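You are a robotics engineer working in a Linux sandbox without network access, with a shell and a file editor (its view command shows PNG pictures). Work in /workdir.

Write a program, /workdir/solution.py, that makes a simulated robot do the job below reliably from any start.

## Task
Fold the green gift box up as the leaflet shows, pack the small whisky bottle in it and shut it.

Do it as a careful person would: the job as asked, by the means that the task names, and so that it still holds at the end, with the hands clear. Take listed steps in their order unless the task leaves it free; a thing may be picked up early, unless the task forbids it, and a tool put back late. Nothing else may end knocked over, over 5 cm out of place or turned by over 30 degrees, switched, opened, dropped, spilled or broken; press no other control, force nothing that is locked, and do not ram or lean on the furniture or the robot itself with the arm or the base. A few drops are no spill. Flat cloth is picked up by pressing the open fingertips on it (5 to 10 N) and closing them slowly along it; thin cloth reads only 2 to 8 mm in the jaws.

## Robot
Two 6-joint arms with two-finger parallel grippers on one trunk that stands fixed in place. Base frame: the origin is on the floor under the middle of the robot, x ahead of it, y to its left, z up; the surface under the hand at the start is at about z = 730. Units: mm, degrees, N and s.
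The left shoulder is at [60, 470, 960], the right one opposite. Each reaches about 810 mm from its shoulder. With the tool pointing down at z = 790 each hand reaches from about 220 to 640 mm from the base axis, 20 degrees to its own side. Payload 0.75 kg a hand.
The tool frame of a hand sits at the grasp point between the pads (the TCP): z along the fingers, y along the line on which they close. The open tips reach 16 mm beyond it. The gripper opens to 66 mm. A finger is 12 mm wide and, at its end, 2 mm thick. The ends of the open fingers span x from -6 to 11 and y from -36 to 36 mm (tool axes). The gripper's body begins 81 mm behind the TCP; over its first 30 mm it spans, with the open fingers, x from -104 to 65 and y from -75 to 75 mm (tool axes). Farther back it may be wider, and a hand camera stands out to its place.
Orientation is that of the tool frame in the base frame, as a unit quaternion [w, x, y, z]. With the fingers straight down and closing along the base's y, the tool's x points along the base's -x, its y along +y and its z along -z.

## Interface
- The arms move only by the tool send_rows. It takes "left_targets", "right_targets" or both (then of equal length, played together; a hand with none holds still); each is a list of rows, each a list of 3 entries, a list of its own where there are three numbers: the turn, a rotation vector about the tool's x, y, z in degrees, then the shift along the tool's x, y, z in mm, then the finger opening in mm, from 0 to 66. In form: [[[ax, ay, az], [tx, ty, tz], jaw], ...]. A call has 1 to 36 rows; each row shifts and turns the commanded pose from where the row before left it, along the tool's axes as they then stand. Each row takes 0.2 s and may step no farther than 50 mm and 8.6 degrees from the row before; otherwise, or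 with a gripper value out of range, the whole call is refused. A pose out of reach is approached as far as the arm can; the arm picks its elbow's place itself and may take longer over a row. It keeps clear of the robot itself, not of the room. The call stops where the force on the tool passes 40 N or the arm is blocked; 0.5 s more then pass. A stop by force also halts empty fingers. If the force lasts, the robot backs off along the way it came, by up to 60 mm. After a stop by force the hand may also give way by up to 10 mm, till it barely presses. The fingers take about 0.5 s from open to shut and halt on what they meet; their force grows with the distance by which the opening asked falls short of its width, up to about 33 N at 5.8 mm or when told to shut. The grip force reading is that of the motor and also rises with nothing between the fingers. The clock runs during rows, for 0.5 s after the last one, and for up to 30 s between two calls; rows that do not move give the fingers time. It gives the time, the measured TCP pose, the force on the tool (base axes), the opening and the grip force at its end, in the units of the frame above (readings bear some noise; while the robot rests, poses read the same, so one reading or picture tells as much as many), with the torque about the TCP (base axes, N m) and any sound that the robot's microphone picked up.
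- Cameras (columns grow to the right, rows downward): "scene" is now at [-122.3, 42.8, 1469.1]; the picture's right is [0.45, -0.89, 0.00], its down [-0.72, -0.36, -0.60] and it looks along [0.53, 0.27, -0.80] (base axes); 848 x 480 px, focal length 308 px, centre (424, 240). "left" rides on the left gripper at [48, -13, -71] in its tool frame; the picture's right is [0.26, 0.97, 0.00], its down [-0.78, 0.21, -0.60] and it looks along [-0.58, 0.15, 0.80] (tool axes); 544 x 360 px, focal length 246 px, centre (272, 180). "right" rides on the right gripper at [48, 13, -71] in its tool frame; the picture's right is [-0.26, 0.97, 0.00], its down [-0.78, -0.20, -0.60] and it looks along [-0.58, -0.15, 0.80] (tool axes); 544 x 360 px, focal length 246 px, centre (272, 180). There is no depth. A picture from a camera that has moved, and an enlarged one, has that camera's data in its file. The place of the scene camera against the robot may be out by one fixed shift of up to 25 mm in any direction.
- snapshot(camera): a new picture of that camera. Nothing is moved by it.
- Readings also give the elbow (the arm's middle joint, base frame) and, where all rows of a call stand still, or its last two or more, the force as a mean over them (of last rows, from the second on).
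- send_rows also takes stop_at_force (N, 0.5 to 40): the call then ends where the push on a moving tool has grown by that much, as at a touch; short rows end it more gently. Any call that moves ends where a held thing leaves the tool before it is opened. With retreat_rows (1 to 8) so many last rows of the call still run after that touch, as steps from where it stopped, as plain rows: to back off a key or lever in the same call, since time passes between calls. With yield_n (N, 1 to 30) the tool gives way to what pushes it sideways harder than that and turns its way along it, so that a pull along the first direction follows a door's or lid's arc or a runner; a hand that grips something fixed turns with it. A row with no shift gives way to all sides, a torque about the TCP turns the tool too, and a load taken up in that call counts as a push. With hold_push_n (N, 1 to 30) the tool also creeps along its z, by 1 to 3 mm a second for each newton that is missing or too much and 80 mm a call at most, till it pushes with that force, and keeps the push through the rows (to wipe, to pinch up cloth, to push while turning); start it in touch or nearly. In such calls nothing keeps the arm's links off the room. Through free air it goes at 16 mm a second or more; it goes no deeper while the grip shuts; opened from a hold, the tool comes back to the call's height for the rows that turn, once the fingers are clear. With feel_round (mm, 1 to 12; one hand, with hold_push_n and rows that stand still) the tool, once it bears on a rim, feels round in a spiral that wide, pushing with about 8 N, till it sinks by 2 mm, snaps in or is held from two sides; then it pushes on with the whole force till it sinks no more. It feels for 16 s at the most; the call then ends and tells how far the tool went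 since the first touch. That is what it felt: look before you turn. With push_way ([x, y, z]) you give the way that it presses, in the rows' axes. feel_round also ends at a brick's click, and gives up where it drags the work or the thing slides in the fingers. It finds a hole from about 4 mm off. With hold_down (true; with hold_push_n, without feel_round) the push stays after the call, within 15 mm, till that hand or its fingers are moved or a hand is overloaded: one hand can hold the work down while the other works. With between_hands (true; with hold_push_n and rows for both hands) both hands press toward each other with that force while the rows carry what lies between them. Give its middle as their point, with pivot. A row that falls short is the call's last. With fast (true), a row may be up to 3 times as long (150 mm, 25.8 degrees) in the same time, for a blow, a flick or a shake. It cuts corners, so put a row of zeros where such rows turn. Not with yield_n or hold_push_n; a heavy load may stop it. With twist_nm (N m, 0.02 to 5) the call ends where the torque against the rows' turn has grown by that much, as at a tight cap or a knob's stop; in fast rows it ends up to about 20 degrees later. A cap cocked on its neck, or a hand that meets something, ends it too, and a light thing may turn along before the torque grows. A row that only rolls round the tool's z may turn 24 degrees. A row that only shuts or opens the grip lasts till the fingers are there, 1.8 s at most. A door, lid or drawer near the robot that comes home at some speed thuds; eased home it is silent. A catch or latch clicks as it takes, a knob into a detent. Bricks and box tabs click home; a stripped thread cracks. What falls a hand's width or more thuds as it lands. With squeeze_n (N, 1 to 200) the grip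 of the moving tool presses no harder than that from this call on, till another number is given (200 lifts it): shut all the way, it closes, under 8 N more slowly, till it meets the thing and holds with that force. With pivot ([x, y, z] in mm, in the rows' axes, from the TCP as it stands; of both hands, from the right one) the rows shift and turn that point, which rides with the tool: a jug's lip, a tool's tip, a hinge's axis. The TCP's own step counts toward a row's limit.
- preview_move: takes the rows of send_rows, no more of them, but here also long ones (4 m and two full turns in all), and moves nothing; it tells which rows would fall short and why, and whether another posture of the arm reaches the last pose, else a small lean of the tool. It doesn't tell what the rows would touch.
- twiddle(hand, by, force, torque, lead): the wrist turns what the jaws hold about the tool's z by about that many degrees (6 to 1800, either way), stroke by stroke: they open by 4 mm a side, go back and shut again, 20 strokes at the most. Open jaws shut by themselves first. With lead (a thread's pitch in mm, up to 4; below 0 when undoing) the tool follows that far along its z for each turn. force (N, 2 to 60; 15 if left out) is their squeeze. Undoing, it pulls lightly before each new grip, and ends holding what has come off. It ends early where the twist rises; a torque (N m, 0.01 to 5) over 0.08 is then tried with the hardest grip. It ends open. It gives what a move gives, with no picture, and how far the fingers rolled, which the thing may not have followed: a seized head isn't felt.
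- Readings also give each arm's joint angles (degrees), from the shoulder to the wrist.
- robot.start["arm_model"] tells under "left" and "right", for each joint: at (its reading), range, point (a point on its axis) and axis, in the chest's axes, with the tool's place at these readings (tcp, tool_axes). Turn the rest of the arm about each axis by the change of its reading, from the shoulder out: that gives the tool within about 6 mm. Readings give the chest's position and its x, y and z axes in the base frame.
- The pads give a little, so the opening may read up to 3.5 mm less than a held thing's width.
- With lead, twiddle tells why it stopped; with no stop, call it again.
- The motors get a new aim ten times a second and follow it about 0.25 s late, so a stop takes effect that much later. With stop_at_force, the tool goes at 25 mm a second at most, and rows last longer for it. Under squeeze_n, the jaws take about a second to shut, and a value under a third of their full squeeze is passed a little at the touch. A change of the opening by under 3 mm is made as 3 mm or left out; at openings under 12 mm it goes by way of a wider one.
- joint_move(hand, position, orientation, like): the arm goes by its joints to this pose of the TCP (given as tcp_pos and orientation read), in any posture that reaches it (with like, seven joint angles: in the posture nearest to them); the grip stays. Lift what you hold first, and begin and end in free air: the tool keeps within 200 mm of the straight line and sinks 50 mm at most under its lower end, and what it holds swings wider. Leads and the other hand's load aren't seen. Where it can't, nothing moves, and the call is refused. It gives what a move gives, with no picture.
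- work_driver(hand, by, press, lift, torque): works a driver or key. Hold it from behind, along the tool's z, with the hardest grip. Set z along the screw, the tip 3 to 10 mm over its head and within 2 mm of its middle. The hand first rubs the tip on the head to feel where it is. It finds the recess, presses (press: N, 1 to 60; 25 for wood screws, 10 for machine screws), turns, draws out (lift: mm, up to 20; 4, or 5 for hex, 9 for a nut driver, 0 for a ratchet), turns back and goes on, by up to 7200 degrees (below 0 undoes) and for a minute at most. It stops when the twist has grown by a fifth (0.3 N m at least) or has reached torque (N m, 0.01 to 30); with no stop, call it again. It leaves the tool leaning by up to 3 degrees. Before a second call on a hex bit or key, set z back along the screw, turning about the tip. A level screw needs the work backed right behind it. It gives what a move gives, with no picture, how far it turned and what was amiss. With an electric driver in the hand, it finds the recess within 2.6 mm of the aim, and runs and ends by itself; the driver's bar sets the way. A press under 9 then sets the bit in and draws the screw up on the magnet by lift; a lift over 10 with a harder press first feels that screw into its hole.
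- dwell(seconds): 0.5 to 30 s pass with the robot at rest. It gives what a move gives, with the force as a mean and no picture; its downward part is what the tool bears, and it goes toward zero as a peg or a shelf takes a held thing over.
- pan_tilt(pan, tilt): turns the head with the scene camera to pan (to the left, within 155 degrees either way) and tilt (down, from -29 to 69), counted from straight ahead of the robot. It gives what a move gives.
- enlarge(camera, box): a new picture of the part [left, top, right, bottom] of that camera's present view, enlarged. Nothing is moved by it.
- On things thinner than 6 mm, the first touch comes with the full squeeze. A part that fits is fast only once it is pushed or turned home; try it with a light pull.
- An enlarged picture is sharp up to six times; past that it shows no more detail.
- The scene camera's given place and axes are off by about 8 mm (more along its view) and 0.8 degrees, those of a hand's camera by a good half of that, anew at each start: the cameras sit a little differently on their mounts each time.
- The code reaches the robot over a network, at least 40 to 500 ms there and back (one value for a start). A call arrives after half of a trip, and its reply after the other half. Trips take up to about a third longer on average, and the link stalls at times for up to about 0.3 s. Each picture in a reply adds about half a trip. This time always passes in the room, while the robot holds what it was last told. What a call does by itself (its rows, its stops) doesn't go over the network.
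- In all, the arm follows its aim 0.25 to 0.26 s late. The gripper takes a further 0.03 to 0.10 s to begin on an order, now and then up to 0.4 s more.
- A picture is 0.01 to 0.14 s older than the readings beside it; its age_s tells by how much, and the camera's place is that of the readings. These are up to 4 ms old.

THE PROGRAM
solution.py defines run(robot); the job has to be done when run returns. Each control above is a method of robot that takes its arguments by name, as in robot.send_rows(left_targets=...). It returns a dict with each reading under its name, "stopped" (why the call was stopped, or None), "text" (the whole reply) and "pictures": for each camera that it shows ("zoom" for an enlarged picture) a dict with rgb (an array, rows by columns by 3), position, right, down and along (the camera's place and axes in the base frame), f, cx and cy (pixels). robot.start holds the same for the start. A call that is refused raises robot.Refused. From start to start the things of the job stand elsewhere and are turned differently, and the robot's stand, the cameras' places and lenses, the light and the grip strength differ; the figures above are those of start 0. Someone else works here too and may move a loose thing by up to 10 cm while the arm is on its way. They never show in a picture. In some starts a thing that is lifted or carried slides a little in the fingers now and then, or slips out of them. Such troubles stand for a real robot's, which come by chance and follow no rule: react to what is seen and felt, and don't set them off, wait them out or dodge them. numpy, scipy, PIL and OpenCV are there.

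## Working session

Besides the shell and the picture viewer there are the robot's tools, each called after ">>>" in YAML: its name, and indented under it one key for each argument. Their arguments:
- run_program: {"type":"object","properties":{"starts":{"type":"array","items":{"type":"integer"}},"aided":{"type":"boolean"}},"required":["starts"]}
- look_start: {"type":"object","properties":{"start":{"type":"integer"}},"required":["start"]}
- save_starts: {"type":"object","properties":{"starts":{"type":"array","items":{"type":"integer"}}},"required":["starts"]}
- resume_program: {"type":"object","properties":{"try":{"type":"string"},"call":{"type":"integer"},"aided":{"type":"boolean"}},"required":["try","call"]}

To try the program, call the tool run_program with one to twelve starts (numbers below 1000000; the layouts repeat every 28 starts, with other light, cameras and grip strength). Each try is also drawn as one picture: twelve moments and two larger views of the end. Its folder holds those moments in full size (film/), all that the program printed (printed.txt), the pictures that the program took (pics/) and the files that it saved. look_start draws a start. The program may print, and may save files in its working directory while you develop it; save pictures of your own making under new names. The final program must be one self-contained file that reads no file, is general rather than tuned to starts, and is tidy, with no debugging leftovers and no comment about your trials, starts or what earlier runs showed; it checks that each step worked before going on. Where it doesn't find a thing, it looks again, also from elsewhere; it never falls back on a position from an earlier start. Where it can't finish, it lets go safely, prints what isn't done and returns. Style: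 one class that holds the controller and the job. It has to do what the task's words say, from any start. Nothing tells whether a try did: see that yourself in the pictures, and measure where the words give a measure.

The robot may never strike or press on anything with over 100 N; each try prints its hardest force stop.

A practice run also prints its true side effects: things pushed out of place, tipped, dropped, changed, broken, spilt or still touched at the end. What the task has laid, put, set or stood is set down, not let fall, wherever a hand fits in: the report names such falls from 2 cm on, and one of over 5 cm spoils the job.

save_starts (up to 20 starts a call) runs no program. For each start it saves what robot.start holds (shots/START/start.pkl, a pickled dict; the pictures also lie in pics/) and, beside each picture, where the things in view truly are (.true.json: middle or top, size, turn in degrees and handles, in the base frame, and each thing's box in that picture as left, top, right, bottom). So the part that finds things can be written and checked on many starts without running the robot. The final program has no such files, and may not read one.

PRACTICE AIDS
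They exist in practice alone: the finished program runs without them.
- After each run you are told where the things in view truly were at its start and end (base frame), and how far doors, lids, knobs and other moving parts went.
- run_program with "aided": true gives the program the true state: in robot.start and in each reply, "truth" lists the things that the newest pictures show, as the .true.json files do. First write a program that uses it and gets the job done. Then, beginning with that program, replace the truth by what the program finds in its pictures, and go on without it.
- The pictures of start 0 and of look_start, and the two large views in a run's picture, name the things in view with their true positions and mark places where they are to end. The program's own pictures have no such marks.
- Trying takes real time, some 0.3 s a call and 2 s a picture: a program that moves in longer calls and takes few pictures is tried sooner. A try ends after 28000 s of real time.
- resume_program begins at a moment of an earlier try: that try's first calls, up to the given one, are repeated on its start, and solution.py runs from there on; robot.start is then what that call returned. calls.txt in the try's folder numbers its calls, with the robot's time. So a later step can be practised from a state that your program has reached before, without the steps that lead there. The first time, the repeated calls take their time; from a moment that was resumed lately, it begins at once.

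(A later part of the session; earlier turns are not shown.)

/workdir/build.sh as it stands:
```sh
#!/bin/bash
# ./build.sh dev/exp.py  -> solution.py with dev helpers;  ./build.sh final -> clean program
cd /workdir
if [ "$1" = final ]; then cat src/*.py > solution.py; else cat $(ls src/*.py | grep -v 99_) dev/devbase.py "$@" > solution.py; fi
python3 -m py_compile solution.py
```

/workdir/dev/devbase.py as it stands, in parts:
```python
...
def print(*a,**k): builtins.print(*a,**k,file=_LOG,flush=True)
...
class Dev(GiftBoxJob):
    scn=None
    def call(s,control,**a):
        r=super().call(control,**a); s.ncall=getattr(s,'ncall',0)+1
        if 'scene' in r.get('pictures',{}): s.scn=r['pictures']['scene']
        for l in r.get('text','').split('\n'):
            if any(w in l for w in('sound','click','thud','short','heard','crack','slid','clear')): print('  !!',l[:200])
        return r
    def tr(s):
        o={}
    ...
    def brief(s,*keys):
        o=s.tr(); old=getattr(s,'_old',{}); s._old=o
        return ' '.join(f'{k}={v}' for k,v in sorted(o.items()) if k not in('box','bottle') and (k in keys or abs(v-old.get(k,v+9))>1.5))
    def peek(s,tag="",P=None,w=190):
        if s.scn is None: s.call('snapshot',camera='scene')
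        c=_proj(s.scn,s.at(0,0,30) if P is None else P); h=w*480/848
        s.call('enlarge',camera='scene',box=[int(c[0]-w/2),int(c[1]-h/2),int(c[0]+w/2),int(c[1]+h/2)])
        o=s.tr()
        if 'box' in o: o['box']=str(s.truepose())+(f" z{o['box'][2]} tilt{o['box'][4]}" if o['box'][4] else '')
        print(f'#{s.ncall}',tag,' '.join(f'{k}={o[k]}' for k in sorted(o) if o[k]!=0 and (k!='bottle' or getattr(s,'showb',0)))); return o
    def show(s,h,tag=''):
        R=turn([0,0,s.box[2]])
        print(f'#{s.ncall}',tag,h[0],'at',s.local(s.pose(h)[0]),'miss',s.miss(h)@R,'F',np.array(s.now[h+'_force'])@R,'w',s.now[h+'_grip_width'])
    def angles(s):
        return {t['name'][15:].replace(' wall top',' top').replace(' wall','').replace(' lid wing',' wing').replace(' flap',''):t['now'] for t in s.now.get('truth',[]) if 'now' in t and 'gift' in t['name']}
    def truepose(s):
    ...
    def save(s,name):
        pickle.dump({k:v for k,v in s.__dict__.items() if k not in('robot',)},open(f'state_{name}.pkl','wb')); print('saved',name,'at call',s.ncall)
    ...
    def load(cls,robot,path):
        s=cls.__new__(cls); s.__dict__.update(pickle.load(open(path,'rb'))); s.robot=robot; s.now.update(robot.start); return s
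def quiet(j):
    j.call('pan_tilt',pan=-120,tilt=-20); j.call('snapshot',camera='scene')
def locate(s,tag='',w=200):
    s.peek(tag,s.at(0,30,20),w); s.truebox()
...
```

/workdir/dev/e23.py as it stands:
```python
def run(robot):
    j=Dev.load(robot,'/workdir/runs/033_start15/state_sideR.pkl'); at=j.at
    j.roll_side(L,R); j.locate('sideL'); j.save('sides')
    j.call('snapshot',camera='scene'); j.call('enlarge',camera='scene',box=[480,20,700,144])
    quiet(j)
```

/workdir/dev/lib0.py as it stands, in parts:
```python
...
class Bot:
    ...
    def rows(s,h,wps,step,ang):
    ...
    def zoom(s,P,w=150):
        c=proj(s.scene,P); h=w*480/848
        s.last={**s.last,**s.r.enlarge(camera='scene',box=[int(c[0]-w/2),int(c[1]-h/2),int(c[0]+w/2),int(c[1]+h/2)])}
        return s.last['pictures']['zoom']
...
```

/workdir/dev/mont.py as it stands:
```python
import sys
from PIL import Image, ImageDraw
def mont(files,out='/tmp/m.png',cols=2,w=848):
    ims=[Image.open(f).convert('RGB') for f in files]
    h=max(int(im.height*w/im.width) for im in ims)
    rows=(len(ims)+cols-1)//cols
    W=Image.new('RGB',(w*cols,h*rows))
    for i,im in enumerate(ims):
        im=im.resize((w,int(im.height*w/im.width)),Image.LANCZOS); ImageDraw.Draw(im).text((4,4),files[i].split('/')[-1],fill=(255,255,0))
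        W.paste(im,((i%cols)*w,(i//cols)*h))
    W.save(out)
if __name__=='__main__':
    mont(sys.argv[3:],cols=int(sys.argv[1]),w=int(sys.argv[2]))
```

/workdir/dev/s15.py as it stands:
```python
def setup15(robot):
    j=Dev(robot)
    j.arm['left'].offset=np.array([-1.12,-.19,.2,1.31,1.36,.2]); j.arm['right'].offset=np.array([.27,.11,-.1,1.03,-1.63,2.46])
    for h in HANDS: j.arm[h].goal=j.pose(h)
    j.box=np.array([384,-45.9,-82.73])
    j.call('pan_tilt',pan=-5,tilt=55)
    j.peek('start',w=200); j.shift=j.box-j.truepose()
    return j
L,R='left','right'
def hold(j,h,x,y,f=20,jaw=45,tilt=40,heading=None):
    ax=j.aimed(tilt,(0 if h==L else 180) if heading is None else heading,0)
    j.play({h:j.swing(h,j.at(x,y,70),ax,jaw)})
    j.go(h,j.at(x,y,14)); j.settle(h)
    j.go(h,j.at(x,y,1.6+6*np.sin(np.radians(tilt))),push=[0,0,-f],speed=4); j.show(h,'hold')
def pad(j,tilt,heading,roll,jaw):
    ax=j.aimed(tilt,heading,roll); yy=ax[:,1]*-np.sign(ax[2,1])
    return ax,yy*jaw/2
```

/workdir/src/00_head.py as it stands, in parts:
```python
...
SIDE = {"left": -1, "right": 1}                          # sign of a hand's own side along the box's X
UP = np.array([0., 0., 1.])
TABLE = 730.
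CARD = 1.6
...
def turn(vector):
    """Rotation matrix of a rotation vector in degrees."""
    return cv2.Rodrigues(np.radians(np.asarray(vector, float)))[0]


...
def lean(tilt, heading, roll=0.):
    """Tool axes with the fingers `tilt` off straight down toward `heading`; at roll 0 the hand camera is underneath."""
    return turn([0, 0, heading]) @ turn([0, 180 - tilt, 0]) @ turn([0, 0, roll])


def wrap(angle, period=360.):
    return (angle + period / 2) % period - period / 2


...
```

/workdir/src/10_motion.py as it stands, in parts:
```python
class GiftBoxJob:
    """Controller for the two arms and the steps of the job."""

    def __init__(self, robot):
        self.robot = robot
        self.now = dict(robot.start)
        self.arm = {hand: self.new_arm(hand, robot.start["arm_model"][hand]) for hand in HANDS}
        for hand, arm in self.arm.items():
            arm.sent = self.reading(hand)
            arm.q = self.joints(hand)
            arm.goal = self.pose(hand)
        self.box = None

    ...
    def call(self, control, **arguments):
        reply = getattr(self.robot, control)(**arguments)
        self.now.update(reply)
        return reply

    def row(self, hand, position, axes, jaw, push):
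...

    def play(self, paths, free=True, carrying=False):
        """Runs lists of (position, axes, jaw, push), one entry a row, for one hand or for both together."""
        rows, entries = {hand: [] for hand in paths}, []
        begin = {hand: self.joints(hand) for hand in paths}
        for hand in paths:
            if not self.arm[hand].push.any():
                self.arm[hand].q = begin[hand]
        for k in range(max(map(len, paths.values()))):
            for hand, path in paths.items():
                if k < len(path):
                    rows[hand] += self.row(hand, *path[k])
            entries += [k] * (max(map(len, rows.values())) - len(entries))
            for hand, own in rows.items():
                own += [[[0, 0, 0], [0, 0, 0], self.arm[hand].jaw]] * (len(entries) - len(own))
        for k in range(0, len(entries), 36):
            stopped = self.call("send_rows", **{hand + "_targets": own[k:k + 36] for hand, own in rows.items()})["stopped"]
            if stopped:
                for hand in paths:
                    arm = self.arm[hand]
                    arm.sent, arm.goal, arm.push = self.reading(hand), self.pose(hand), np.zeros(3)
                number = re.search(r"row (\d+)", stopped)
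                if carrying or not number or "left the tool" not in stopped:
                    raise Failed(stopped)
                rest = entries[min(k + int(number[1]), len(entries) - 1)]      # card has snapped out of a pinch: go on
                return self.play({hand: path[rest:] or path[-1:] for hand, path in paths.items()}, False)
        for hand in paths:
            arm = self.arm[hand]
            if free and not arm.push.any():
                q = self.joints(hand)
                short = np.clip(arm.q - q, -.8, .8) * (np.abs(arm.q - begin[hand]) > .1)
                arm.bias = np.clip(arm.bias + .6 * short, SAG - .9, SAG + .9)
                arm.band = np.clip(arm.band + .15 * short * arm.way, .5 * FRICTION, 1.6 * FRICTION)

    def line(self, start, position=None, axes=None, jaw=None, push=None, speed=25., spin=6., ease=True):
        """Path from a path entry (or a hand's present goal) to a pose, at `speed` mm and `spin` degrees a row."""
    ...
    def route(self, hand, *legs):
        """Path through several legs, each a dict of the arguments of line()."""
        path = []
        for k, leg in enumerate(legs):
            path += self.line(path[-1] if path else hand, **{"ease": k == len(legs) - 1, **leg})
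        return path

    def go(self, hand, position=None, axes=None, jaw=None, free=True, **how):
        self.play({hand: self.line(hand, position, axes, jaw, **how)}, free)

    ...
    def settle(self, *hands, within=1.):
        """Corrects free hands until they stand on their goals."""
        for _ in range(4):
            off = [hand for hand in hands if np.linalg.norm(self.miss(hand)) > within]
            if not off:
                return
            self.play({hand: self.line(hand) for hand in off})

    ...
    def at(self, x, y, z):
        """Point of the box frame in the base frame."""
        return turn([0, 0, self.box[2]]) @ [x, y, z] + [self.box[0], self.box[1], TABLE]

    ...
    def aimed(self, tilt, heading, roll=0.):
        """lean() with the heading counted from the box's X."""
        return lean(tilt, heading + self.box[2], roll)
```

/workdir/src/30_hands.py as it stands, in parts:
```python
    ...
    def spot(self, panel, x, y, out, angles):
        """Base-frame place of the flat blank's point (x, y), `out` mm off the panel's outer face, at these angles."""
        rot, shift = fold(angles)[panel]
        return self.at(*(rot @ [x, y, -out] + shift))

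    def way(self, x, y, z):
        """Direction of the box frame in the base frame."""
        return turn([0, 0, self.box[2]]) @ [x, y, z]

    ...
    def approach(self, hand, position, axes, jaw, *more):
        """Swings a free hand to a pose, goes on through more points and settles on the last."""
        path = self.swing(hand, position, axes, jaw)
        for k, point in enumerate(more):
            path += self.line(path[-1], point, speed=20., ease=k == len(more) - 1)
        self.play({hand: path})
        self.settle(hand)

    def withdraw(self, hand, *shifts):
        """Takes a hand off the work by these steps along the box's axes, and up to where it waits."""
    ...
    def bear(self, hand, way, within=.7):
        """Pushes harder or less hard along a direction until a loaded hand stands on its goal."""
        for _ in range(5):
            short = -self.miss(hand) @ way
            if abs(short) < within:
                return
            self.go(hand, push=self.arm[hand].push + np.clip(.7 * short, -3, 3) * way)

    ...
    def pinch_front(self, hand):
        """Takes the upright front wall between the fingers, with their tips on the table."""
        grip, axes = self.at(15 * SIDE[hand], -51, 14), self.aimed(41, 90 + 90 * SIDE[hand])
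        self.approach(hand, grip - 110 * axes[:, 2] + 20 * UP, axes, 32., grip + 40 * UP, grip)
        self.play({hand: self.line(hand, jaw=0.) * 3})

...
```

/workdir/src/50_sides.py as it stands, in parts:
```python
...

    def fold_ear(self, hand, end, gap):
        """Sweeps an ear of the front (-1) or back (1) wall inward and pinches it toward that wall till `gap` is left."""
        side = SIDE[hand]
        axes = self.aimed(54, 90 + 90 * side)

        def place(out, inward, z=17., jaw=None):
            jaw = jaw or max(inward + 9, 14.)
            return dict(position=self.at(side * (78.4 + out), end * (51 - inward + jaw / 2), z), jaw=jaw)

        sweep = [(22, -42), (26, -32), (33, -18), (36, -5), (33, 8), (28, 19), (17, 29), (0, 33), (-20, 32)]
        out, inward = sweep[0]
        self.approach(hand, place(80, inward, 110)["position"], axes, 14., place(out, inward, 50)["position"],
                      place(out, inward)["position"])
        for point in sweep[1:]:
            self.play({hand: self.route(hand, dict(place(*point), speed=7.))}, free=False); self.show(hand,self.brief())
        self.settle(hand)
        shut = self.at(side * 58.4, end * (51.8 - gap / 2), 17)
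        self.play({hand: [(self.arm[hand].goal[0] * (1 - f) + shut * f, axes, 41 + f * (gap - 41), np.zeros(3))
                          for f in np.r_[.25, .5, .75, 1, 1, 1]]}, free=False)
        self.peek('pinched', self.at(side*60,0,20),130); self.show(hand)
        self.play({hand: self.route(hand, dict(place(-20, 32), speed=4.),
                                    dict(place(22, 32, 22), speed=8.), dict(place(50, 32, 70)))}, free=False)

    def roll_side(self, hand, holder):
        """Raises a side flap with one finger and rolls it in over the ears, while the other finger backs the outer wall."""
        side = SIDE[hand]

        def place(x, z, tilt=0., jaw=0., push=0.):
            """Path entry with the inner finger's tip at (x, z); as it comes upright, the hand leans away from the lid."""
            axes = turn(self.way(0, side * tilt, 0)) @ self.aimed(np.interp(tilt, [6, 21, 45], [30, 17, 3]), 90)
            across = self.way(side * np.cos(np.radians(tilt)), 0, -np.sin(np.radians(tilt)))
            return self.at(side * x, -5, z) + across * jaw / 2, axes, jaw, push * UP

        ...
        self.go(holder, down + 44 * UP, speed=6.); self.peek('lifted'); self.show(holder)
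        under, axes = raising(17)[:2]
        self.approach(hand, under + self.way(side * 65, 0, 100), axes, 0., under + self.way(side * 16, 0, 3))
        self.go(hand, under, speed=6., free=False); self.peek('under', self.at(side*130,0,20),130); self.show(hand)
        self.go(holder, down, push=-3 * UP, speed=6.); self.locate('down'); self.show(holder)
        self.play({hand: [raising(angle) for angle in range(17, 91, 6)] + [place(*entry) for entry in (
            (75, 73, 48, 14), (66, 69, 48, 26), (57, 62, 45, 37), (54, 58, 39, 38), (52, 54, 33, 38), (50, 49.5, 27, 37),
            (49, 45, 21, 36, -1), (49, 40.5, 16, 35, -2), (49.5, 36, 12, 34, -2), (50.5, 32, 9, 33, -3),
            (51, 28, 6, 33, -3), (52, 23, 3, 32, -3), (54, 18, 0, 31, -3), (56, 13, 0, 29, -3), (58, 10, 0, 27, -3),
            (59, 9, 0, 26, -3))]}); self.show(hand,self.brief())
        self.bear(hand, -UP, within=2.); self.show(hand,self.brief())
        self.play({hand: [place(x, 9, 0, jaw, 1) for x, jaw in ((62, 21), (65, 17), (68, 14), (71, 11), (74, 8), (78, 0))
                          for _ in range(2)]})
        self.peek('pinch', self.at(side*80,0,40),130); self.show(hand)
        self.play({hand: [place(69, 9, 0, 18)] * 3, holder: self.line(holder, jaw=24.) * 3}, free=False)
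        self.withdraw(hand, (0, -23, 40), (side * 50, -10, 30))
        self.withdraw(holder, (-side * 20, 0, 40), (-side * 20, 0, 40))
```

View /tmp/m.png

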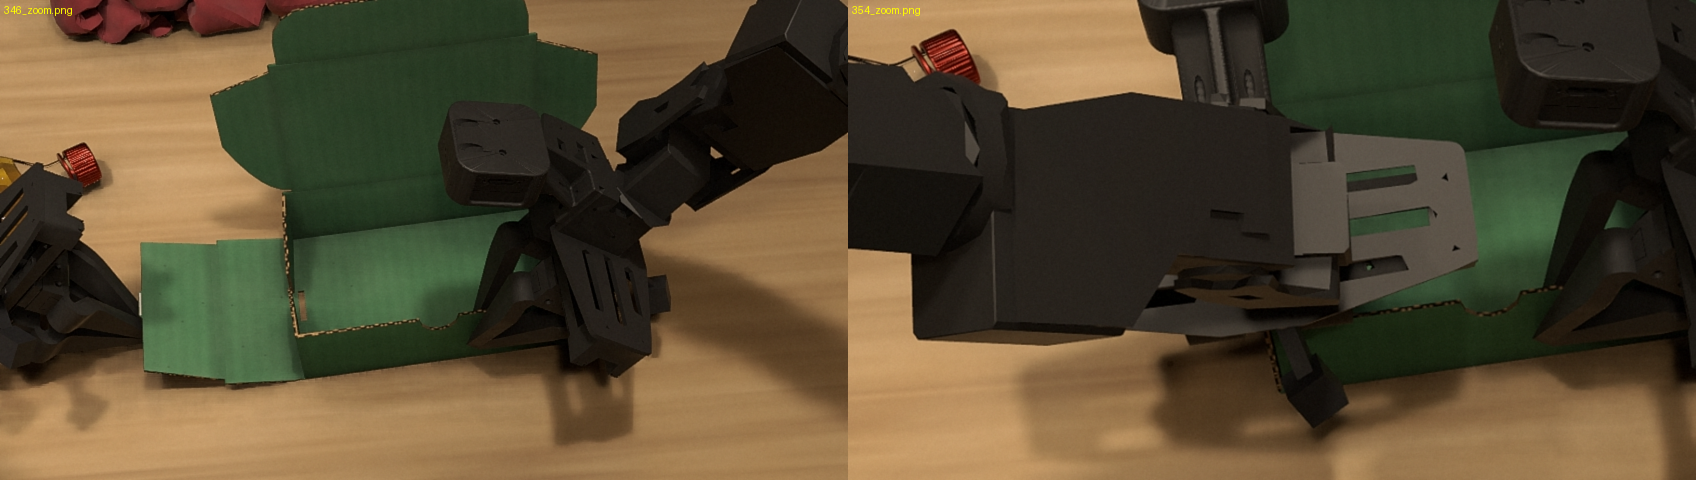

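```bash
cd /workdir && python3 - <<'EOF'
s=open('src/10_motion.py').read()
s=s.replace("def play(self, paths, free=True, carrying=False):","def play(self, paths, free=True, carrying=False, **options):")
s=s.replace('''            stopped = self.call("send_rows", **{hand + "_targets": own[k:k + 36] for hand, own in rows.items()})["stopped"]
''','''            targets = {hand + "_targets": own[k:k + 36] for hand, own in rows.items()}
            stopped = self.call("send_rows", **targets, **options)["stopped"]
''')
s=s.replace("for hand, path in paths.items()}, False)","for hand, path in paths.items()}, False, **options)")
s=s.replace("        self.now.update(reply)\n","        self.now.update(reply)\n        self.clicks += bool(re.search(r\"heard:.*click\", reply[\"text\"]))\n")
s=s.replace("class GiftBoxJob:\n    \"\"\"Controller for the two arms and the steps of the job.\"\"\"\n","class GiftBoxJob:\n    \"\"\"Controller for the two arms and the steps of the job.\"\"\"\n")
open('src/10_motion.py','w').write(s)
s=open('src/00_head.py').read()
open('src/00_head.py','w').write(s)
s=open('src/50_sides.py').read()
a=s.index("        self.bear(hand, -UP, within=2.)")
s=s[:a].replace("(56, 13, 0, 29, -3), (58, 10, 0, 27, -3),\n            (59, 9, 0, 26, -3))","(56, 14, 0, 29, -3), (58, 12, 0, 27, -3),\n            (59, 12, 0, 26, -3))")+'''        self.bear(hand, -UP, within=2.); self.show(hand,self.brief())
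        clicks = self.clicks
        for _ in range(4):
            self.play({hand: [place(x, 12) for x in (73, 74, 75, 76, 77, 78, 78, 78)]}, free=False, squeeze_n=6); self.show(hand,self.brief('iL','tL','iR','tR'))
            self.play({hand: [place(78, z, 0, 0, push) for z, push in ((11, -3), (10, -6), (9, -9), (8, -9))]}); self.show(hand,self.brief('iL','tL','iR','tR'))
            self.play({hand: [place(78, 8)] * 4}, free=False, squeeze_n=200); self.show(hand,self.brief('iL','tL','iR','tR'))
            self.play({hand: [place(62, 12, 0, 24)] * 3}, free=False); self.show(hand,self.brief('iL','tL','iR','tR'))
            if self.clicks > clicks:
                break
        self.withdraw(hand, (0, -23, 40), (side * 50, -10, 30))
        self.play({holder: self.line(holder, jaw=24.) * 3}, free=False)
        self.withdraw(holder, (-side * 10, 0, 40), (-side * 30, 0, 40))
'''
open('src/50_sides.py','w').write(s)
EOF
grep -n "self.box = None" src/*.py; sed -i 's/        self.box = None/        self.box = None\n        self.clicks = 0/' src/10_motion.py src/00_head.py; sed -i 's/^    scn=None/    scn=None; clicks=0/' dev/devbase.py
./build.sh dev/s15.py dev/e23.py && python3 dev/dry.py runs/033_start15/state_sideR.pkl
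```

```text
src/10_motion.py:12:        self.box = None
call 27 {'hands': 5}
dry ok: calls 36 time 63
```

>>> resume_program:
  try: "033_start15"
  call: 277
  aided: true

```text
start 15: the program ran to its end; ended at 577 s after 39 calls; force stops 0; side effects: none; picture: runs/036_start15/film.png
truly, at the start (base frame, mm): green gift box middle [382.0, -50.0, 731.0], turned -83.0 degrees; small whisky bottle middle [469.0, 257.0, 796.0], turned 32.0 degrees; green gift box inside top [386.0, -50.0, 732.0], turned -83.0 degrees; green gift box front wall middle [311.0, -58.0, 731.0], turned to 0.0 degrees (shut 90.0, open 0.0); green gift box right front ear middle [324.0, -158.0, 731.0], turned to -0.0 degrees (shut 90.0, open 0.0); green gift box right outer wall middle [394.0, -152.0, 731.0], turned to -0.0 degrees (shut 90.0, open 0.0); green gift box right wall top middle [397.0, -175.0, 731.0], turned to 0.0 degrees (shut 90.0, open 0.0); green gift box left inner wall middle [366.0, 97.0, 731.0], turned to 0.0 degrees (shut 90.0, open 0.0); green gift box right inner wall middle [399.0, -197.0, 731.0], turned to 0.0 degrees (shut 90.0, open 0.0); green gift box back wall middle [454.0, -42.0, 731.0], turned to -0.0 degrees (shut 90.0, open 0.0); green gift box left wall top middle [368.0, 74.0, 731.0], turned to 0.0 degrees (shut 90.0, open 0.0); green gift box left front ear middle [301.0, 41.0, 731.0], turned to -0.0 degrees (shut 90.0, open 0.0); green gift box right back ear middle [464.0, -142.0, 731.0], turned to 0.0 degrees (shut 90.0, open 0.0); green gift box left outer wall middle [371.0, 51.0, 731.0], turned to -0.0 degrees (shut 90.0, open 0.0); end post middle [496.0, 405.0, 753.0], turned 90.0 degrees; green gift box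 left back ear middle [441.0, 57.0, 731.0], turned to 0.0 degrees (shut 90.0, open 0.0)
truly, at the end (base frame, mm): green gift box middle [424.0, -3.0, 731.0], turned -86.0 degrees; small whisky bottle middle [499.0, 257.0, 744.0], turned 28.0 degrees; green gift box left lid wing middle [471.0, 87.0, 826.0], turned to 0.2 degrees (shut 90.0, open 0.0); green gift box right lid wing middle [481.0, -87.0, 826.0], turned to 7.1 degrees (shut 90.0, open 0.0); green gift box left wall top middle [419.0, 75.0, 773.0], turned to 89.0 degrees (shut 90.0, open 0.0); green gift box right wall top middle [430.0, -82.0, 773.0], turned to 89.1 degrees (shut 90.0, open 0.0); green gift box left outer wall middle [419.0, 77.0, 752.0], turned to 89.3 degrees (shut 90.0, open 0.0); green gift box left front ear middle [390.0, 73.0, 751.0], turned to 89.4 degrees (shut 90.0, open 0.0); green gift box left inner wall middle [420.0, 72.0, 753.0], turned to 90.0 degrees (shut 90.0, open 0.0); green gift box right outer wall middle [430.0, -84.0, 752.0], turned to 89.3 degrees (shut 90.0, open 0.0); green gift box right inner wall middle [429.0, -79.0, 753.0], turned to 89.8 degrees (shut 90.0, open 0.0); green gift box left back ear middle [449.0, 77.0, 751.0], turned to 89.4 degrees (shut 90.0, open 0.0); green gift box tuck flap middle [478.0, 0.0, 891.0], turned to 0.0 degrees (shut 90.0, open 0.0); folded red t-shirt middle [452.0, -464.0, 759.0], turned -89.0 degrees; green gift box lid middle [477.0, 0.0, 823.0], turned to -0.3 degrees (shut 90.0, open 0.0); folded red t-shirt middle [469.0, -459.0, 739.0], turned -91.0 degrees
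truly, parts that move: green gift box front wall turns from 90 (shut) to 0 (open) degrees: 0 at the start, 0 to 90.1 on the way, 89.3 at the end; green gift box right front ear turns from 90 (shut) to 0 (open) degrees: -0 at the start, -0 to -0 on the way, -0 at the end; green gift box right outer wall turns from 90 (shut) to 0 (open) degrees: -0 at the start, -0 to 89.3 on the way, 89.3 at the end; green gift box right wall top turns from 90 (shut) to 0 (open) degrees: 0 at the start, 0 to 89.1 on the way, 89.1 at the end; green gift box left inner wall turns from 90 (shut) to 0 (open) degrees: 0 at the start, 0 to 107.1 on the way, 90 at the end; green gift box right inner wall turns from 90 (shut) to 0 (open) degrees: 0 at the start, 0 to 90.5 on the way, 89.8 at the end; green gift box back wall turns from 90 (shut) to 0 (open) degrees: -0 at the start, -0 to 89.4 on the way, 89.4 at the end; green gift box left wall top turns from 90 (shut) to 0 (open) degrees: 0 at the start, 0 to 101.7 on the way, 89 at the end
```

```bash
cd /workdir && ./ll 220 | sed 's/ ebL=8.//; s/ efL=8.//; s/ wL=0.2//; s/ wR=7.1//; s/ [iot]L=-\?0.[0-9]//g' | tail -16;  rm -f /tmp/m.png; python3 dev/mont.py 2 848 $(ls $(ls -d runs/* | tail -1)/pics/*zoom.png | tail -2)
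```

```text
#292 l at [-155.6 -6.2 4.2] miss [ 0.1 -1.2 0.2] F [-3. -3.3 3.3] w 0.0
#294 down B=88 F=90 box=[421.3 -3.7 -86.2] iL=4.8 iR=90 lid=-0.3 oL=9.4 oR=89 tL=5.3 tR=89
#294 r at [ 15. -52. 13.8] miss [ 2.7 -1.8 -0.2] F [ 6.6 -6.8 9.5] w 0.6
#295 B=88 ebL=90 efL=90 iL=56 iR=90 oL=90 tL=102 l at [-73.9 -5.4 8.2] miss [-1.9 -0.4 -3.8] F [ 3. 1.4 -1.7] w 25.9
#298 tL=100 l at [-73.3 -2.3 11. ] miss [-1.3 2.7 -1. ] F [ 3.8 0.9 -3.7] w 25.9
#299 iL=64 iR=90 tL=98 tR=89 l at [-76. -3.5 10.8] miss [ 2. 1.5 -1.2] F [ 8.4 3.1 -0.3] w 17.9
#300 iL=64 iR=90 tL=98 tR=89 l at [-75.9 -4.1 8.5] miss [2.1 0.9 0.5] F [-2.9 -2.2 12.7] w 18.2
#301 iL=107 iR=90 tL=73 tR=89 l at [-79.8 0.3 8. ] miss [-1.8 5.3 -0. ] F [-5. -1.8 5.1] w 5.4
#302 iL=81 iR=90 oL=88 tL=82 tR=89 l at [-76.4 -2.3 9.6] miss [-2.4 2.7 -2.4] F [-2. 0.4 -2.1] w 24.6
#303 iL=105 iR=90 oL=90 tL=76 tR=89 l at [-79.3 -1.3 10.6] miss [-1.3 3.7 -1.4] F [2.3 1. 0.4] w 5.8
 !! heard: click
#304 iL=91 iR=90 tL=90 tR=89 l at [-79.3 -2.2 5.9] miss [-1.3 2.8 -2.1] F [-4. 0.5 11.9] w 6.1
#305 iL=91 iR=90 tL=90 tR=89 l at [-79.4 -2.1 6. ] miss [-1.4 2.9 -2. ] F [-4.4 -2.4 3.3] w 5.4
#306 iL=90 iR=90 tL=89 tR=89 l at [-79.2 -3.4 7.2] miss [-5.2 1.6 -4.8] F [-1.8 0.6 -3.4] w 24.3
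#312 sideL box=[424.3 -3.5 -86.2] iL=90 iR=90 oL=89 oR=89 tL=89 tR=89
saved sides at call 312
```

View /tmp/m.png

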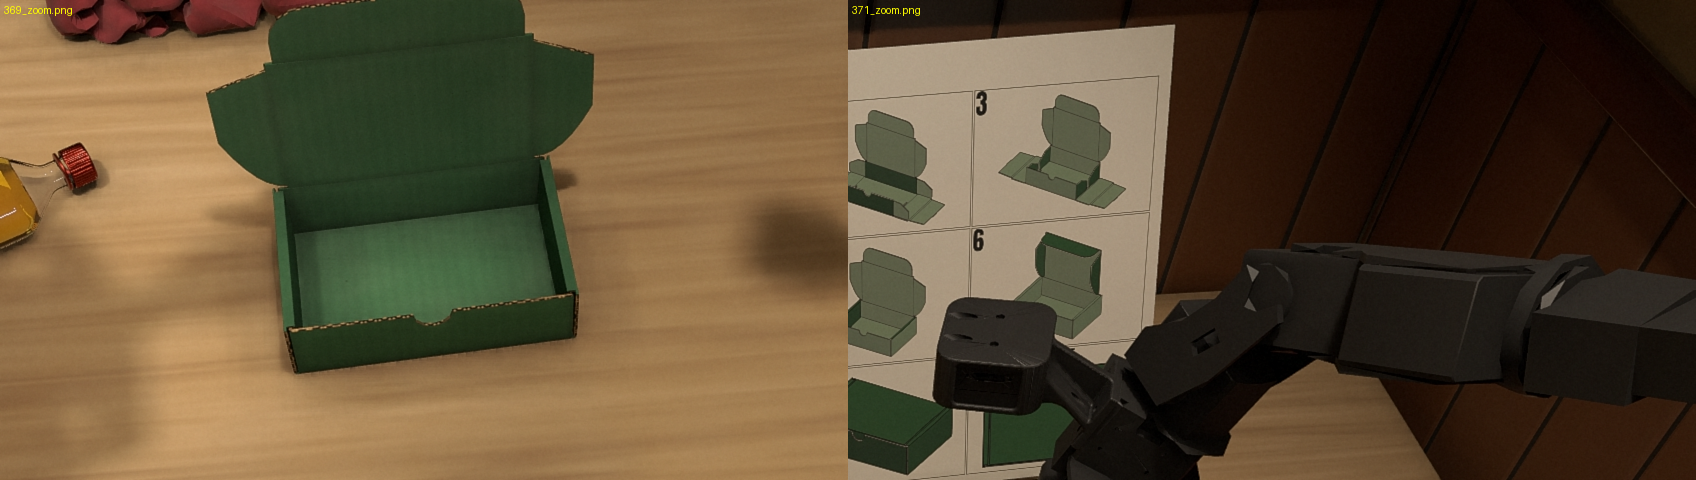

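```bash
cd /workdir
python3 - <<'EOF'
s=open('src/50_sides.py').read()
a=s.index("            self.play({hand: [place(x, 12) for x in"); b=s.index("            if self.clicks > clicks")
s=s[:a]+'''            self.play({hand: [place(x, 12) for x in (74, 76, 78, 78, 78)]}, free=False); self.show(hand,self.brief('iL','tL','iR','tR'))
            self.play({hand: [place(78, z, 0, 0, push) for z, push in ((12, 0), (12, 0), (11, -3), (9, -6), (8, -9), (7, -9))]},
                      squeeze_n=6); self.show(hand,self.brief('iL','tL','iR','tR'))
            self.play({hand: [place(78, 8)] * 3 + [place(62, 12, 0, 24)] * 3}, free=False, squeeze_n=200); self.show(hand,self.brief('iL','tL','iR','tR'))
'''+s[b:]
open('src/50_sides.py','w').write(s)
import json,glob
seen=set()
for f in sorted(glob.glob('/workdir/shots/*/pics/*.true.json')):
    d=json.load(open(f))
    for t in d['things']:
        if ('gift' in t['name'] or 'whisky' in t['name']) and t['name'] not in seen and 'left' not in t['name']:
            seen.add(t['name']); print({k:v for k,v in t.items() if k not in('box','axis','moves','shut_open')})
print([k for k in d if k!='things'], d.get('places') or d.get('goals'))
EOF
rm -f /tmp/m.png; ls runs/031_start15/pics/*scene* | tail -3;  python3 - <<'EOF'
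from PIL import Image
import glob,json
ims=[]
for n in (2,5,9,15,20,26):
    for cam in ('left','scene'):
        f=glob.glob(f'/workdir/shots/{n}/pics/*{cam}.png')[0]
        for t in json.load(open(f.replace('.png','.true.json')))['things']:
            if 'whisky' in t['name'] and 'goal' not in t['name']:
                l,tp,r,b=t['box']; cx,cy=(l+r)/2,(tp+b)/2; h=max(r-l,b-tp)*.7
                ims.append(Image.open(f).crop((int(cx-h),int(cy-h),int(cx+h),int(cy+h))).resize((260,260),Image.LANCZOS))
W=Image.new('RGB',(260*6,520))
for i,im in enumerate(ims[:12]): W.paste(im,((i%6)*260,(i//6)*260))
W.save('/tmp/m.png')
EOF
```

```text
{'name': 'green gift box', 'centre': [355.0, -67.0, 731.0], 'size': [161.0, 102.0, 2.0], 'yaw': -60.0, 'tilt': 0, 'foot_top_z': [730.0, 732.0]}
{'name': 'small whisky bottle', 'centre': [421.0, 194.0, 796.0], 'size': [58.0, 29.0, 132.0], 'yaw': 76.0, 'tilt': 0, 'foot_top_z': [730.0, 862.0]}
{'name': 'green gift box inside', 'top': [359.0, -65.0, 732.0], 'size': [122.0, 76.0], 'yaw': -60.0}
{'name': 'green gift box right inner wall', 'centre': [429.0, -195.0, 731.0], 'handles': [[435.0, -206.0, 731.0]], 'pivot': [419.0, -177.0, 731.0], 'now': 0.0}
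{'name': 'green gift box right wall top', 'centre': [418.0, -175.0, 731.0], 'pivot': [416.0, -173.0, 731.0], 'now': 0.0}
{'name': 'green gift box right outer wall', 'centre': [406.0, -155.0, 731.0], 'pivot': [396.0, -137.0, 731.0], 'now': -0.0}
{'name': 'green gift box right front ear', 'centre': [344.0, -188.0, 731.0], 'handles': [[356.0, -202.0, 731.0]], 'pivot': [331.0, -171.0, 731.0], 'now': -0.0}
{'name': 'green gift box right back ear', 'centre': [466.0, -118.0, 731.0], 'handles': [[471.0, -136.0, 731.0]], 'pivot': [457.0, -99.0, 731.0], 'now': 0.0}
{'name': 'green gift box front wall', 'centre': [293.0, -102.0, 731.0], 'pivot': [311.0, -92.0, 731.0], 'now': 0.0}
{'name': 'green gift box back wall', 'centre': [418.0, -31.0, 731.0], 'pivot': [400.0, -41.0, 731.0], 'now': -0.0}
{'name': 'green gift box right lid wing', 'centre': [525.0, -70.0, 731.0], 'handles': [[541.0, -74.0, 731.0]], 'pivot': [515.0, -59.0, 731.0], 'now': 0.0}
{'name': 'green gift box lid', 'centre': [528.0, -156.0, 731.0], 'pivot': [479.0, -146.0, 731.0], 'now': -0.0}
{'name': 'green gift box tuck flap', 'centre': [470.0, -216.0, 731.0], 'handles': [[477.0, -224.0, 731.0]], 'pivot': [459.0, -201.0, 731.0], 'now': -0.0}
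['time_s'] None
runs/031_start15/pics/289_scene.json
runs/031_start15/pics/289_scene.png
```

View /tmp/m.png

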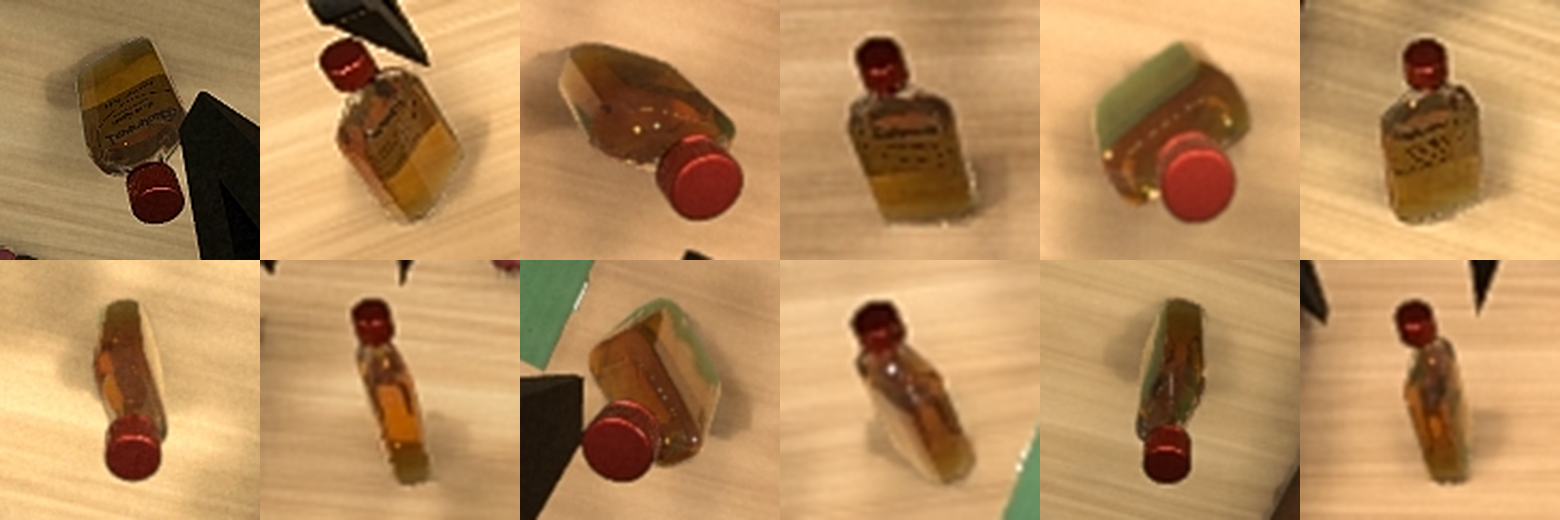

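```bash
cd /workdir && python3 - <<'EOF'
s=open('src/50_sides.py').read()
a=s.index("    def fold_ear"); b=s.index("    def roll_side")
s=s[:a]+'''    def fold_flap(self, hand, crease, outward, inward, axes, sweep, gap):
        """Sweeps a flap round its crease with one finger and pinches it toward the panel it hangs on till `gap` is left.

        `sweep` lists that finger's places along `outward` (the flat flap) and `inward` (the way it folds)."""
        def place(out, ahead, jaw=None):
            jaw = jaw or max(ahead + 9, 14.)
            return dict(position=crease + out * outward + (ahead - jaw / 2) * inward, jaw=jaw)

        start = place(*sweep[0])["position"]
        self.approach(hand, start - 70 * axes[:, 2] + 50 * UP, axes, 14., start - 35 * axes[:, 2] + 10 * UP, start)
        self.play({hand: self.route(hand, *[dict(place(*point), speed=7.) for point in sweep[1:]])}, free=False)
        self.settle(hand); self.show(hand,self.brief())
        out, ahead = sweep[-1]
        self.play({hand: self.route(hand, *[place(out, ahead + f * (gap - .8 - ahead), (ahead + 9) * (1 - f) + f * gap + .01)
                                            for f in (.25, .5, .75, 1, 1, 1)])}, free=False); self.show(hand,self.brief())
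        return self.route(hand, dict(place(out, ahead), speed=4.), dict(place(22, ahead), speed=8.))

    def fold_ear(self, hand, end):
        """Folds in an ear of the front (-1) or back (1) wall. The finger follows the ear's end, which would jam on it."""
        side = SIDE[hand]
        sweep = [(22, -42), (26, -32), (33, -18), (36, -5), (33, 8), (28, 19), (17, 29), (0, 33), (-20, 32)]
        leave = self.fold_flap(hand, self.at(side * 78.4, end * 51, 17), self.way(side, 0, 0), self.way(0, -end, 0),
                               self.aimed(54, 90 + 90 * side), sweep, 10.)
        self.play({hand: leave + self.line(leave[-1], leave[-1][0] + self.way(side * 28, 0, 50))}, free=False)

'''+s[b:]
open('src/50_sides.py','w').write(s)
EOF
cat > src/60_lid.py <<'EOF'

    # ---------------------------------------------------------------- bottle and lid

    def on_lid(self, x, along, out, angle):
        """Point `along` mm from the lid's crease and `out` mm off its outer face."""
        return self.spot("lid", x, 93 + along, out, {"back": 90, "lid": angle})

    def open_lid(self, peak):
        """Bends the lid back, so that the hand with the bottle has room."""
        hand, axes = "right", self.aimed(48, 140)
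        self.pinch_front("left")
        begin = self.crease["lid"] + 14
        start = self.on_lid(48, 56, -6, begin)
        self.approach(hand, start + self.way(50, -45, 70), axes, 0., start)
        path = [(self.on_lid(48, 56, -6, angle), axes, 0., np.zeros(3)) for angle in np.arange(begin, peak, -6)]
        self.play({hand: path}, free=False); self.peek('open'); self.show(hand)
        self.play({hand: path[:len(path) // 3:-1]}, free=False)
        self.withdraw(hand, (20, -25, 25), (40, -20, 40))
        self.play({"left": self.line("left", jaw=24.) * 3}, free=False)
        self.withdraw("left", (-10, 0, 40), (-30, 0, 40))

    def pack_bottle(self, middle, heading):
        """Takes the lying bottle across its width and lays it in the box."""
        hand, along = "left", turn([0, 0, heading])[:, 0]
        facing = self.box[2] + wrap(heading - self.box[2], 180.)
        grip = np.r_[middle[:2], TABLE + 5] - 14 * along
        self.approach(hand, grip + 110 * UP, lean(0, facing), 66., grip + 32 * UP)
        self.go(hand, grip, speed=6.); self.settle(hand); self.show(hand)
        self.play({hand: self.line(hand, jaw=0.) * 4}, free=False); self.show(hand)
        goal = self.at(-14 * np.cos(np.radians(heading - facing)), -2, 5 + CARD)
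        self.play({hand: self.route(hand, dict(position=grip + 62 * UP, speed=10.),
                                    dict(position=goal + self.way(-150, 0, 60), axes=self.aimed(0, 0), speed=18.),
                                    dict(position=goal + 60 * UP, speed=15.))}, carrying=True)
        self.settle(hand); self.peek('over'); self.show(hand)
        self.go(hand, goal + 8 * UP, speed=7.); self.settle(hand); self.peek('near'); self.show(hand)
        self.go(hand, goal - 2 * UP, speed=3., free=False); self.peek('down'); self.show(hand)
        self.play({hand: self.line(hand, jaw=66.) * 4}, free=False)
        self.withdraw(hand, (0, 0, 50), (-30, -10, 50))

    def fold_lid(self, gaps):
        """Folds both wings and the tuck flap forward, each while the other hand holds the lid upright."""
        def grip(angle):
            return self.on_lid(-54, 60, -CARD / 2, angle), turn(self.way(angle, 0, 0)) @ self.aimed(68, 0)

        point, axes = grip(self.crease["lid"])
        self.approach("left", point - 110 * axes[:, 2] + 40 * UP, axes, 40., point - 70 * axes[:, 2], point)
        self.play({"left": self.line("left", jaw=0.) * 3}, free=False)
        self.play({"left": [(*grip(angle), 0., np.zeros(3)) for angle in np.linspace(self.crease["lid"], 0, 10)]}, free=False)
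        self.locate('upright'); self.show('left')
        sweep = [(20, -16), (24, -3), (21, 9), (15, 18), (6, 23), (-5, 24), (-18, 21)]
        for hand, other in ("right", "left"), ("left", "right"):
            side, angle = SIDE[hand], self.crease["lid"]
            leave = self.fold_flap(hand, self.on_lid(side * 72.6, 60, -CARD / 2, angle), self.way(side, 0, 0),
                                   self.way(0, -1, 0), self.aimed(68, 90 + 90 * side), sweep, gaps[hand])
            if hand == "right":
                self.play({other: self.line(other, jaw=36.) * 3}, free=False)
                self.go(other, self.arm[other].goal[0] - 85 * self.arm[other].goal[1][:, 2], speed=12.)
                first = leave
            else:
                self.play({other: first}, free=False)
                self.withdraw(other, (40, 0, 30))
            self.locate('wing')
        sweep = [(22, -18), (27, -3), (24, 10), (17, 20), (7, 26), (-6, 27), (-20, 24)]
        last = self.fold_flap("right", self.on_lid(5, 99.3, -CARD / 2, self.crease["lid"]), UP, self.way(0, -1, 0),
                              self.aimed(36, 180), sweep, gaps["tuck"]); self.peek('tuck')
        self.play({"right": last}, free=False)
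        self.withdraw("right", (20, 0, 30))
        self.play({"left": leave}, free=False)
        self.withdraw("left", (-40, 0, 30))

    def shut_lid(self):
        """Pushes the lid over and presses it home."""
        hand = "left"

        def place(angle, off=0.):
            axes = self.aimed(np.interp(angle, [0, 60], [50, 35]), np.interp(angle, [0, 70], [-35, 0]))
            return self.on_lid(-15, 82, 5 + off, angle), axes, 0., np.zeros(3)

        begin = self.crease["lid"]
        start, axes = place(begin, 14)[:2]
        self.approach(hand, start + self.way(-80, 30, 90), axes, 0., start + self.way(-20, 10, 20), start)
        path = [place(angle) for angle in np.arange(begin - 4, 92, 4)]
        for k in range(0, len(path), 3):
            self.play({hand: path[k:k + 3]}, free=False); self.show(hand,self.brief())
            if k>10: self.peek('shut',self.at(0,0,50),130)
        for force in 4, 8, 14:
            self.go(hand, push=-force * UP); self.show(hand,self.brief())
        self.withdraw(hand, (0, 0, 30), (-30, 0, 50))
EOF
cat >> dev/devbase.py <<'EOF'
def truebox(s):
    s.box=s.truepose()+s.shift; s.crease={**getattr(s,'crease',{}),**s.angles()}
Dev.truebox=truebox
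EOF
cat > dev/e24.py <<'EOF'
def run(robot):
    j=Dev.load(robot,'/workdir/runs/036_start15/state_sides.pkl'); at=j.at; j.showb=1
    j.crease['lid']=0
    j.open_lid(-72); j.locate('opened'); j.save('opened')
    if j.crease['lid']>-5: j.crease['lid']=-35
    j.pack_bottle(np.array([499,257.])+j.shift[:2],-62); j.locate('packed'); j.save('packed')
    quiet(j)
EOF
./build.sh dev/s15.py dev/e24.py && python3 dev/dry.py runs/036_start15/state_sides.pkl
```

```text
call 4 {'lid right': 2}
call 6 {'lid right': 2}
dry ok: calls 27 time 51
```

```bash
cd /workdir && sed -i 's/self.on_lid(48, 56/self.on_lid(54, 56/g; s/self.aimed(48, 140)/self.aimed(48, 136)/' src/60_lid.py && ./build.sh dev/s15.py dev/e24.py && python3 dev/dry.py runs/036_start15/state_sides.pkl
```

```text
call 3 {'sing right': 7}
call 4 {'lid right': 4, 'sing right': 7}
call 6 {'lid right': 4}
dry ok: calls 27 time 51
```

```bash
cd /workdir && sed -i 's/self.aimed(48, 136)/self.aimed(45, 166)/; s/start + self.way(50, -45, 70)/start + self.way(70, -30, 70)/' src/60_lid.py && ./build.sh dev/s15.py dev/e24.py && python3 dev/dry.py runs/036_start15/state_sides.pkl
```

```text
dry ok: calls 27 time 50
```

>>> resume_program:
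  try: "036_start15"
  call: 312
  aided: true

```text
start 15: the program ran to its end; ended at 655 s after 46 calls; force stops 0; side effects: none; picture: runs/037_start15/film.png
truly, at the start (base frame, mm): green gift box middle [382.0, -50.0, 731.0], turned -83.0 degrees; small whisky bottle middle [469.0, 257.0, 796.0], turned 32.0 degrees; green gift box inside top [386.0, -50.0, 732.0], turned -83.0 degrees; green gift box front wall middle [311.0, -58.0, 731.0], turned to 0.0 degrees (shut 90.0, open 0.0); green gift box right front ear middle [324.0, -158.0, 731.0], turned to -0.0 degrees (shut 90.0, open 0.0); green gift box right outer wall middle [394.0, -152.0, 731.0], turned to -0.0 degrees (shut 90.0, open 0.0); green gift box right wall top middle [397.0, -175.0, 731.0], turned to 0.0 degrees (shut 90.0, open 0.0); green gift box left inner wall middle [366.0, 97.0, 731.0], turned to 0.0 degrees (shut 90.0, open 0.0); green gift box right inner wall middle [399.0, -197.0, 731.0], turned to 0.0 degrees (shut 90.0, open 0.0); green gift box back wall middle [454.0, -42.0, 731.0], turned to -0.0 degrees (shut 90.0, open 0.0); green gift box left wall top middle [368.0, 74.0, 731.0], turned to 0.0 degrees (shut 90.0, open 0.0); green gift box left front ear middle [301.0, 41.0, 731.0], turned to -0.0 degrees (shut 90.0, open 0.0); green gift box right back ear middle [464.0, -142.0, 731.0], turned to 0.0 degrees (shut 90.0, open 0.0); green gift box left outer wall middle [371.0, 51.0, 731.0], turned to -0.0 degrees (shut 90.0, open 0.0); end post middle [496.0, 405.0, 753.0], turned 90.0 degrees; green gift box left back ear middle [441.0, 57.0, 731.0], turned to 0.0 degrees (shut 90.0, open 0.0)
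truly, at the end (base frame, mm): green gift box middle [424.0, 0.0, 731.0], turned -86.0 degrees; small whisky bottle middle [425.0, 2.0, 746.0], turned 5.0 degrees; green gift box inside top [428.0, 1.0, 732.0], turned -86.0 degrees; green gift box left lid wing middle [497.0, 94.0, 817.0], turned to 0.2 degrees (shut 90.0, open 0.0); green gift box left wall top middle [418.0, 79.0, 773.0], turned to 89.1 degrees (shut 90.0, open 0.0); green gift box right wall top middle [430.0, -78.0, 773.0], turned to 89.2 degrees (shut 90.0, open 0.0); green gift box right lid wing middle [510.0, -81.0, 818.0], turned to 2.6 degrees (shut 90.0, open 0.0); green gift box left outer wall middle [418.0, 81.0, 752.0], turned to 89.3 degrees (shut 90.0, open 0.0); green gift box left front ear middle [388.0, 77.0, 751.0], turned to 89.4 degrees (shut 90.0, open 0.0); green gift box left inner wall middle [418.0, 76.0, 753.0], turned to 89.9 degrees (shut 90.0, open 0.0); green gift box right outer wall middle [430.0, -80.0, 752.0], turned to 89.3 degrees (shut 90.0, open 0.0); green gift box left back ear middle [448.0, 81.0, 751.0], turned to 89.4 degrees (shut 90.0, open 0.0); green gift box right inner wall middle [430.0, -75.0, 753.0], turned to 89.8 degrees (shut 90.0, open 0.0); brass finial middle [313.0, 430.0, 743.0], turned 90.0 degrees; folded red t-shirt middle [452.0, -464.0, 759.0], turned -89.0 degrees; folded red t-shirt middle [469.0, -459.0, 739.0], turned -91.0 degrees
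truly, parts that move: green gift box front wall turns from 90 (shut) to 0 (open) degrees: 0 at the start, 0 to 90.2 on the way, 89.2 at the end; green gift box right front ear turns from 90 (shut) to 0 (open) degrees: -0 at the start, -0 to -0 on the way, -0 at the end; green gift box right outer wall turns from 90 (shut) to 0 (open) degrees: -0 at the start, -0 to 89.3 on the way, 89.3 at the end; green gift box right wall top turns from 90 (shut) to 0 (open) degrees: 0 at the start, 0 to 89.2 on the way, 89.2 at the end; green gift box left inner wall turns from 90 (shut) to 0 (open) degrees: 0 at the start, 0 to 107.1 on the way, 89.9 at the end; green gift box right inner wall turns from 90 (shut) to 0 (open) degrees: 0 at the start, 0 to 90.5 on the way, 89.8 at the end; green gift box back wall turns from 90 (shut) to 0 (open) degrees: -0 at the start, -0 to 89.4 on the way, 88.9 at the end; green gift box left wall top turns from 90 (shut) to 0 (open) degrees: 0 at the start, 0 to 101.7 on the way, 89.1 at the end
```

```bash
cd /workdir && cat > lf <<'EOF'
#!/bin/bash
./ll ${2:-200} | sed -E 's/ (eb|ef|i|o|t)[LR]=(8[6-9]|9[01])//g; s/ wL=0.2//; s/ [iot][LR]=-?0.[0-9]//g; s/ [FB]=(8[6-9]|9[01])//g' | tail -${1:-30}
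EOF
chmod +x lf; ./lf; cat > mz <<'EOF'
#!/bin/bash
# mz N cols width : montage of the last N zoom pictures of the last run
rm -f /tmp/m.png; python3 /workdir/dev/mont.py ${2:-3} ${3:-520} $(ls $(ls -d /workdir/runs/* | tail -1)/pics/*zoom.png | tail -$1)
EOF
chmod +x mz; ./mz 6
```

```text
#324 open bottle=(499.0, 257.0, 744.0, 28.0, 90) box=[425. -1. -85.3] lid=-61 wR=2.6
#324 r at [48.8 96.9 69.5] miss [-5.2 -4.9 2.7] F [ 2.7 -8.5 4.7] w 0.0
#331 opened bottle=(499.0, 257.0, 744.0, 28.0, 90) box=[424.8 -0.8 -85.8] wR=2.6
saved opened at call 331
#337 l at [-263.6 90.6 5.1] miss [-0.4 -0.5 0.1] F [-0.5 -0.7 1.5] w 65.9
#338 l at [-262.8 90.4 4.6] miss [ 0.4 -0.7 -0.4] F [3.4 5.5 0.2] w 56.6
#344 over bottle=(423.0, 2.0, 802.0, 5.0, 90) box=[424.9 -0.9 -85.8] lid=-31 wR=2.6
#344 l at [-14.6 -3.2 60.9] miss [-0.6 -1.2 -5.7] F [14.4 8.6 -4.2] w 56.6
#350 near bottle=(423.0, 3.0, 753.0, 5.0, 90) box=[424.9 -0.9 -85.8] lid=-31 wR=2.6
#350 l at [-14.7 -2.3 13.1] miss [-0.7 -0.3 -1.5] F [12.8 8.3 -5.6] w 56.6
#352 down bottle=(426.0, 1.0, 746.0, 5.0, 90) box=[424.9 -0.9 -85.8] lid=-31 wR=2.6
#352 l at [-13.8 0. 5.6] miss [0.2 2. 1. ] F [-1.8 -1.8 4.9] w 56.6
#356 packed bottle=(425.0, 2.0, 746.0, 5.0, 90) box=[424. 0.3 -85.7] wR=2.6
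saved packed at call 356
```

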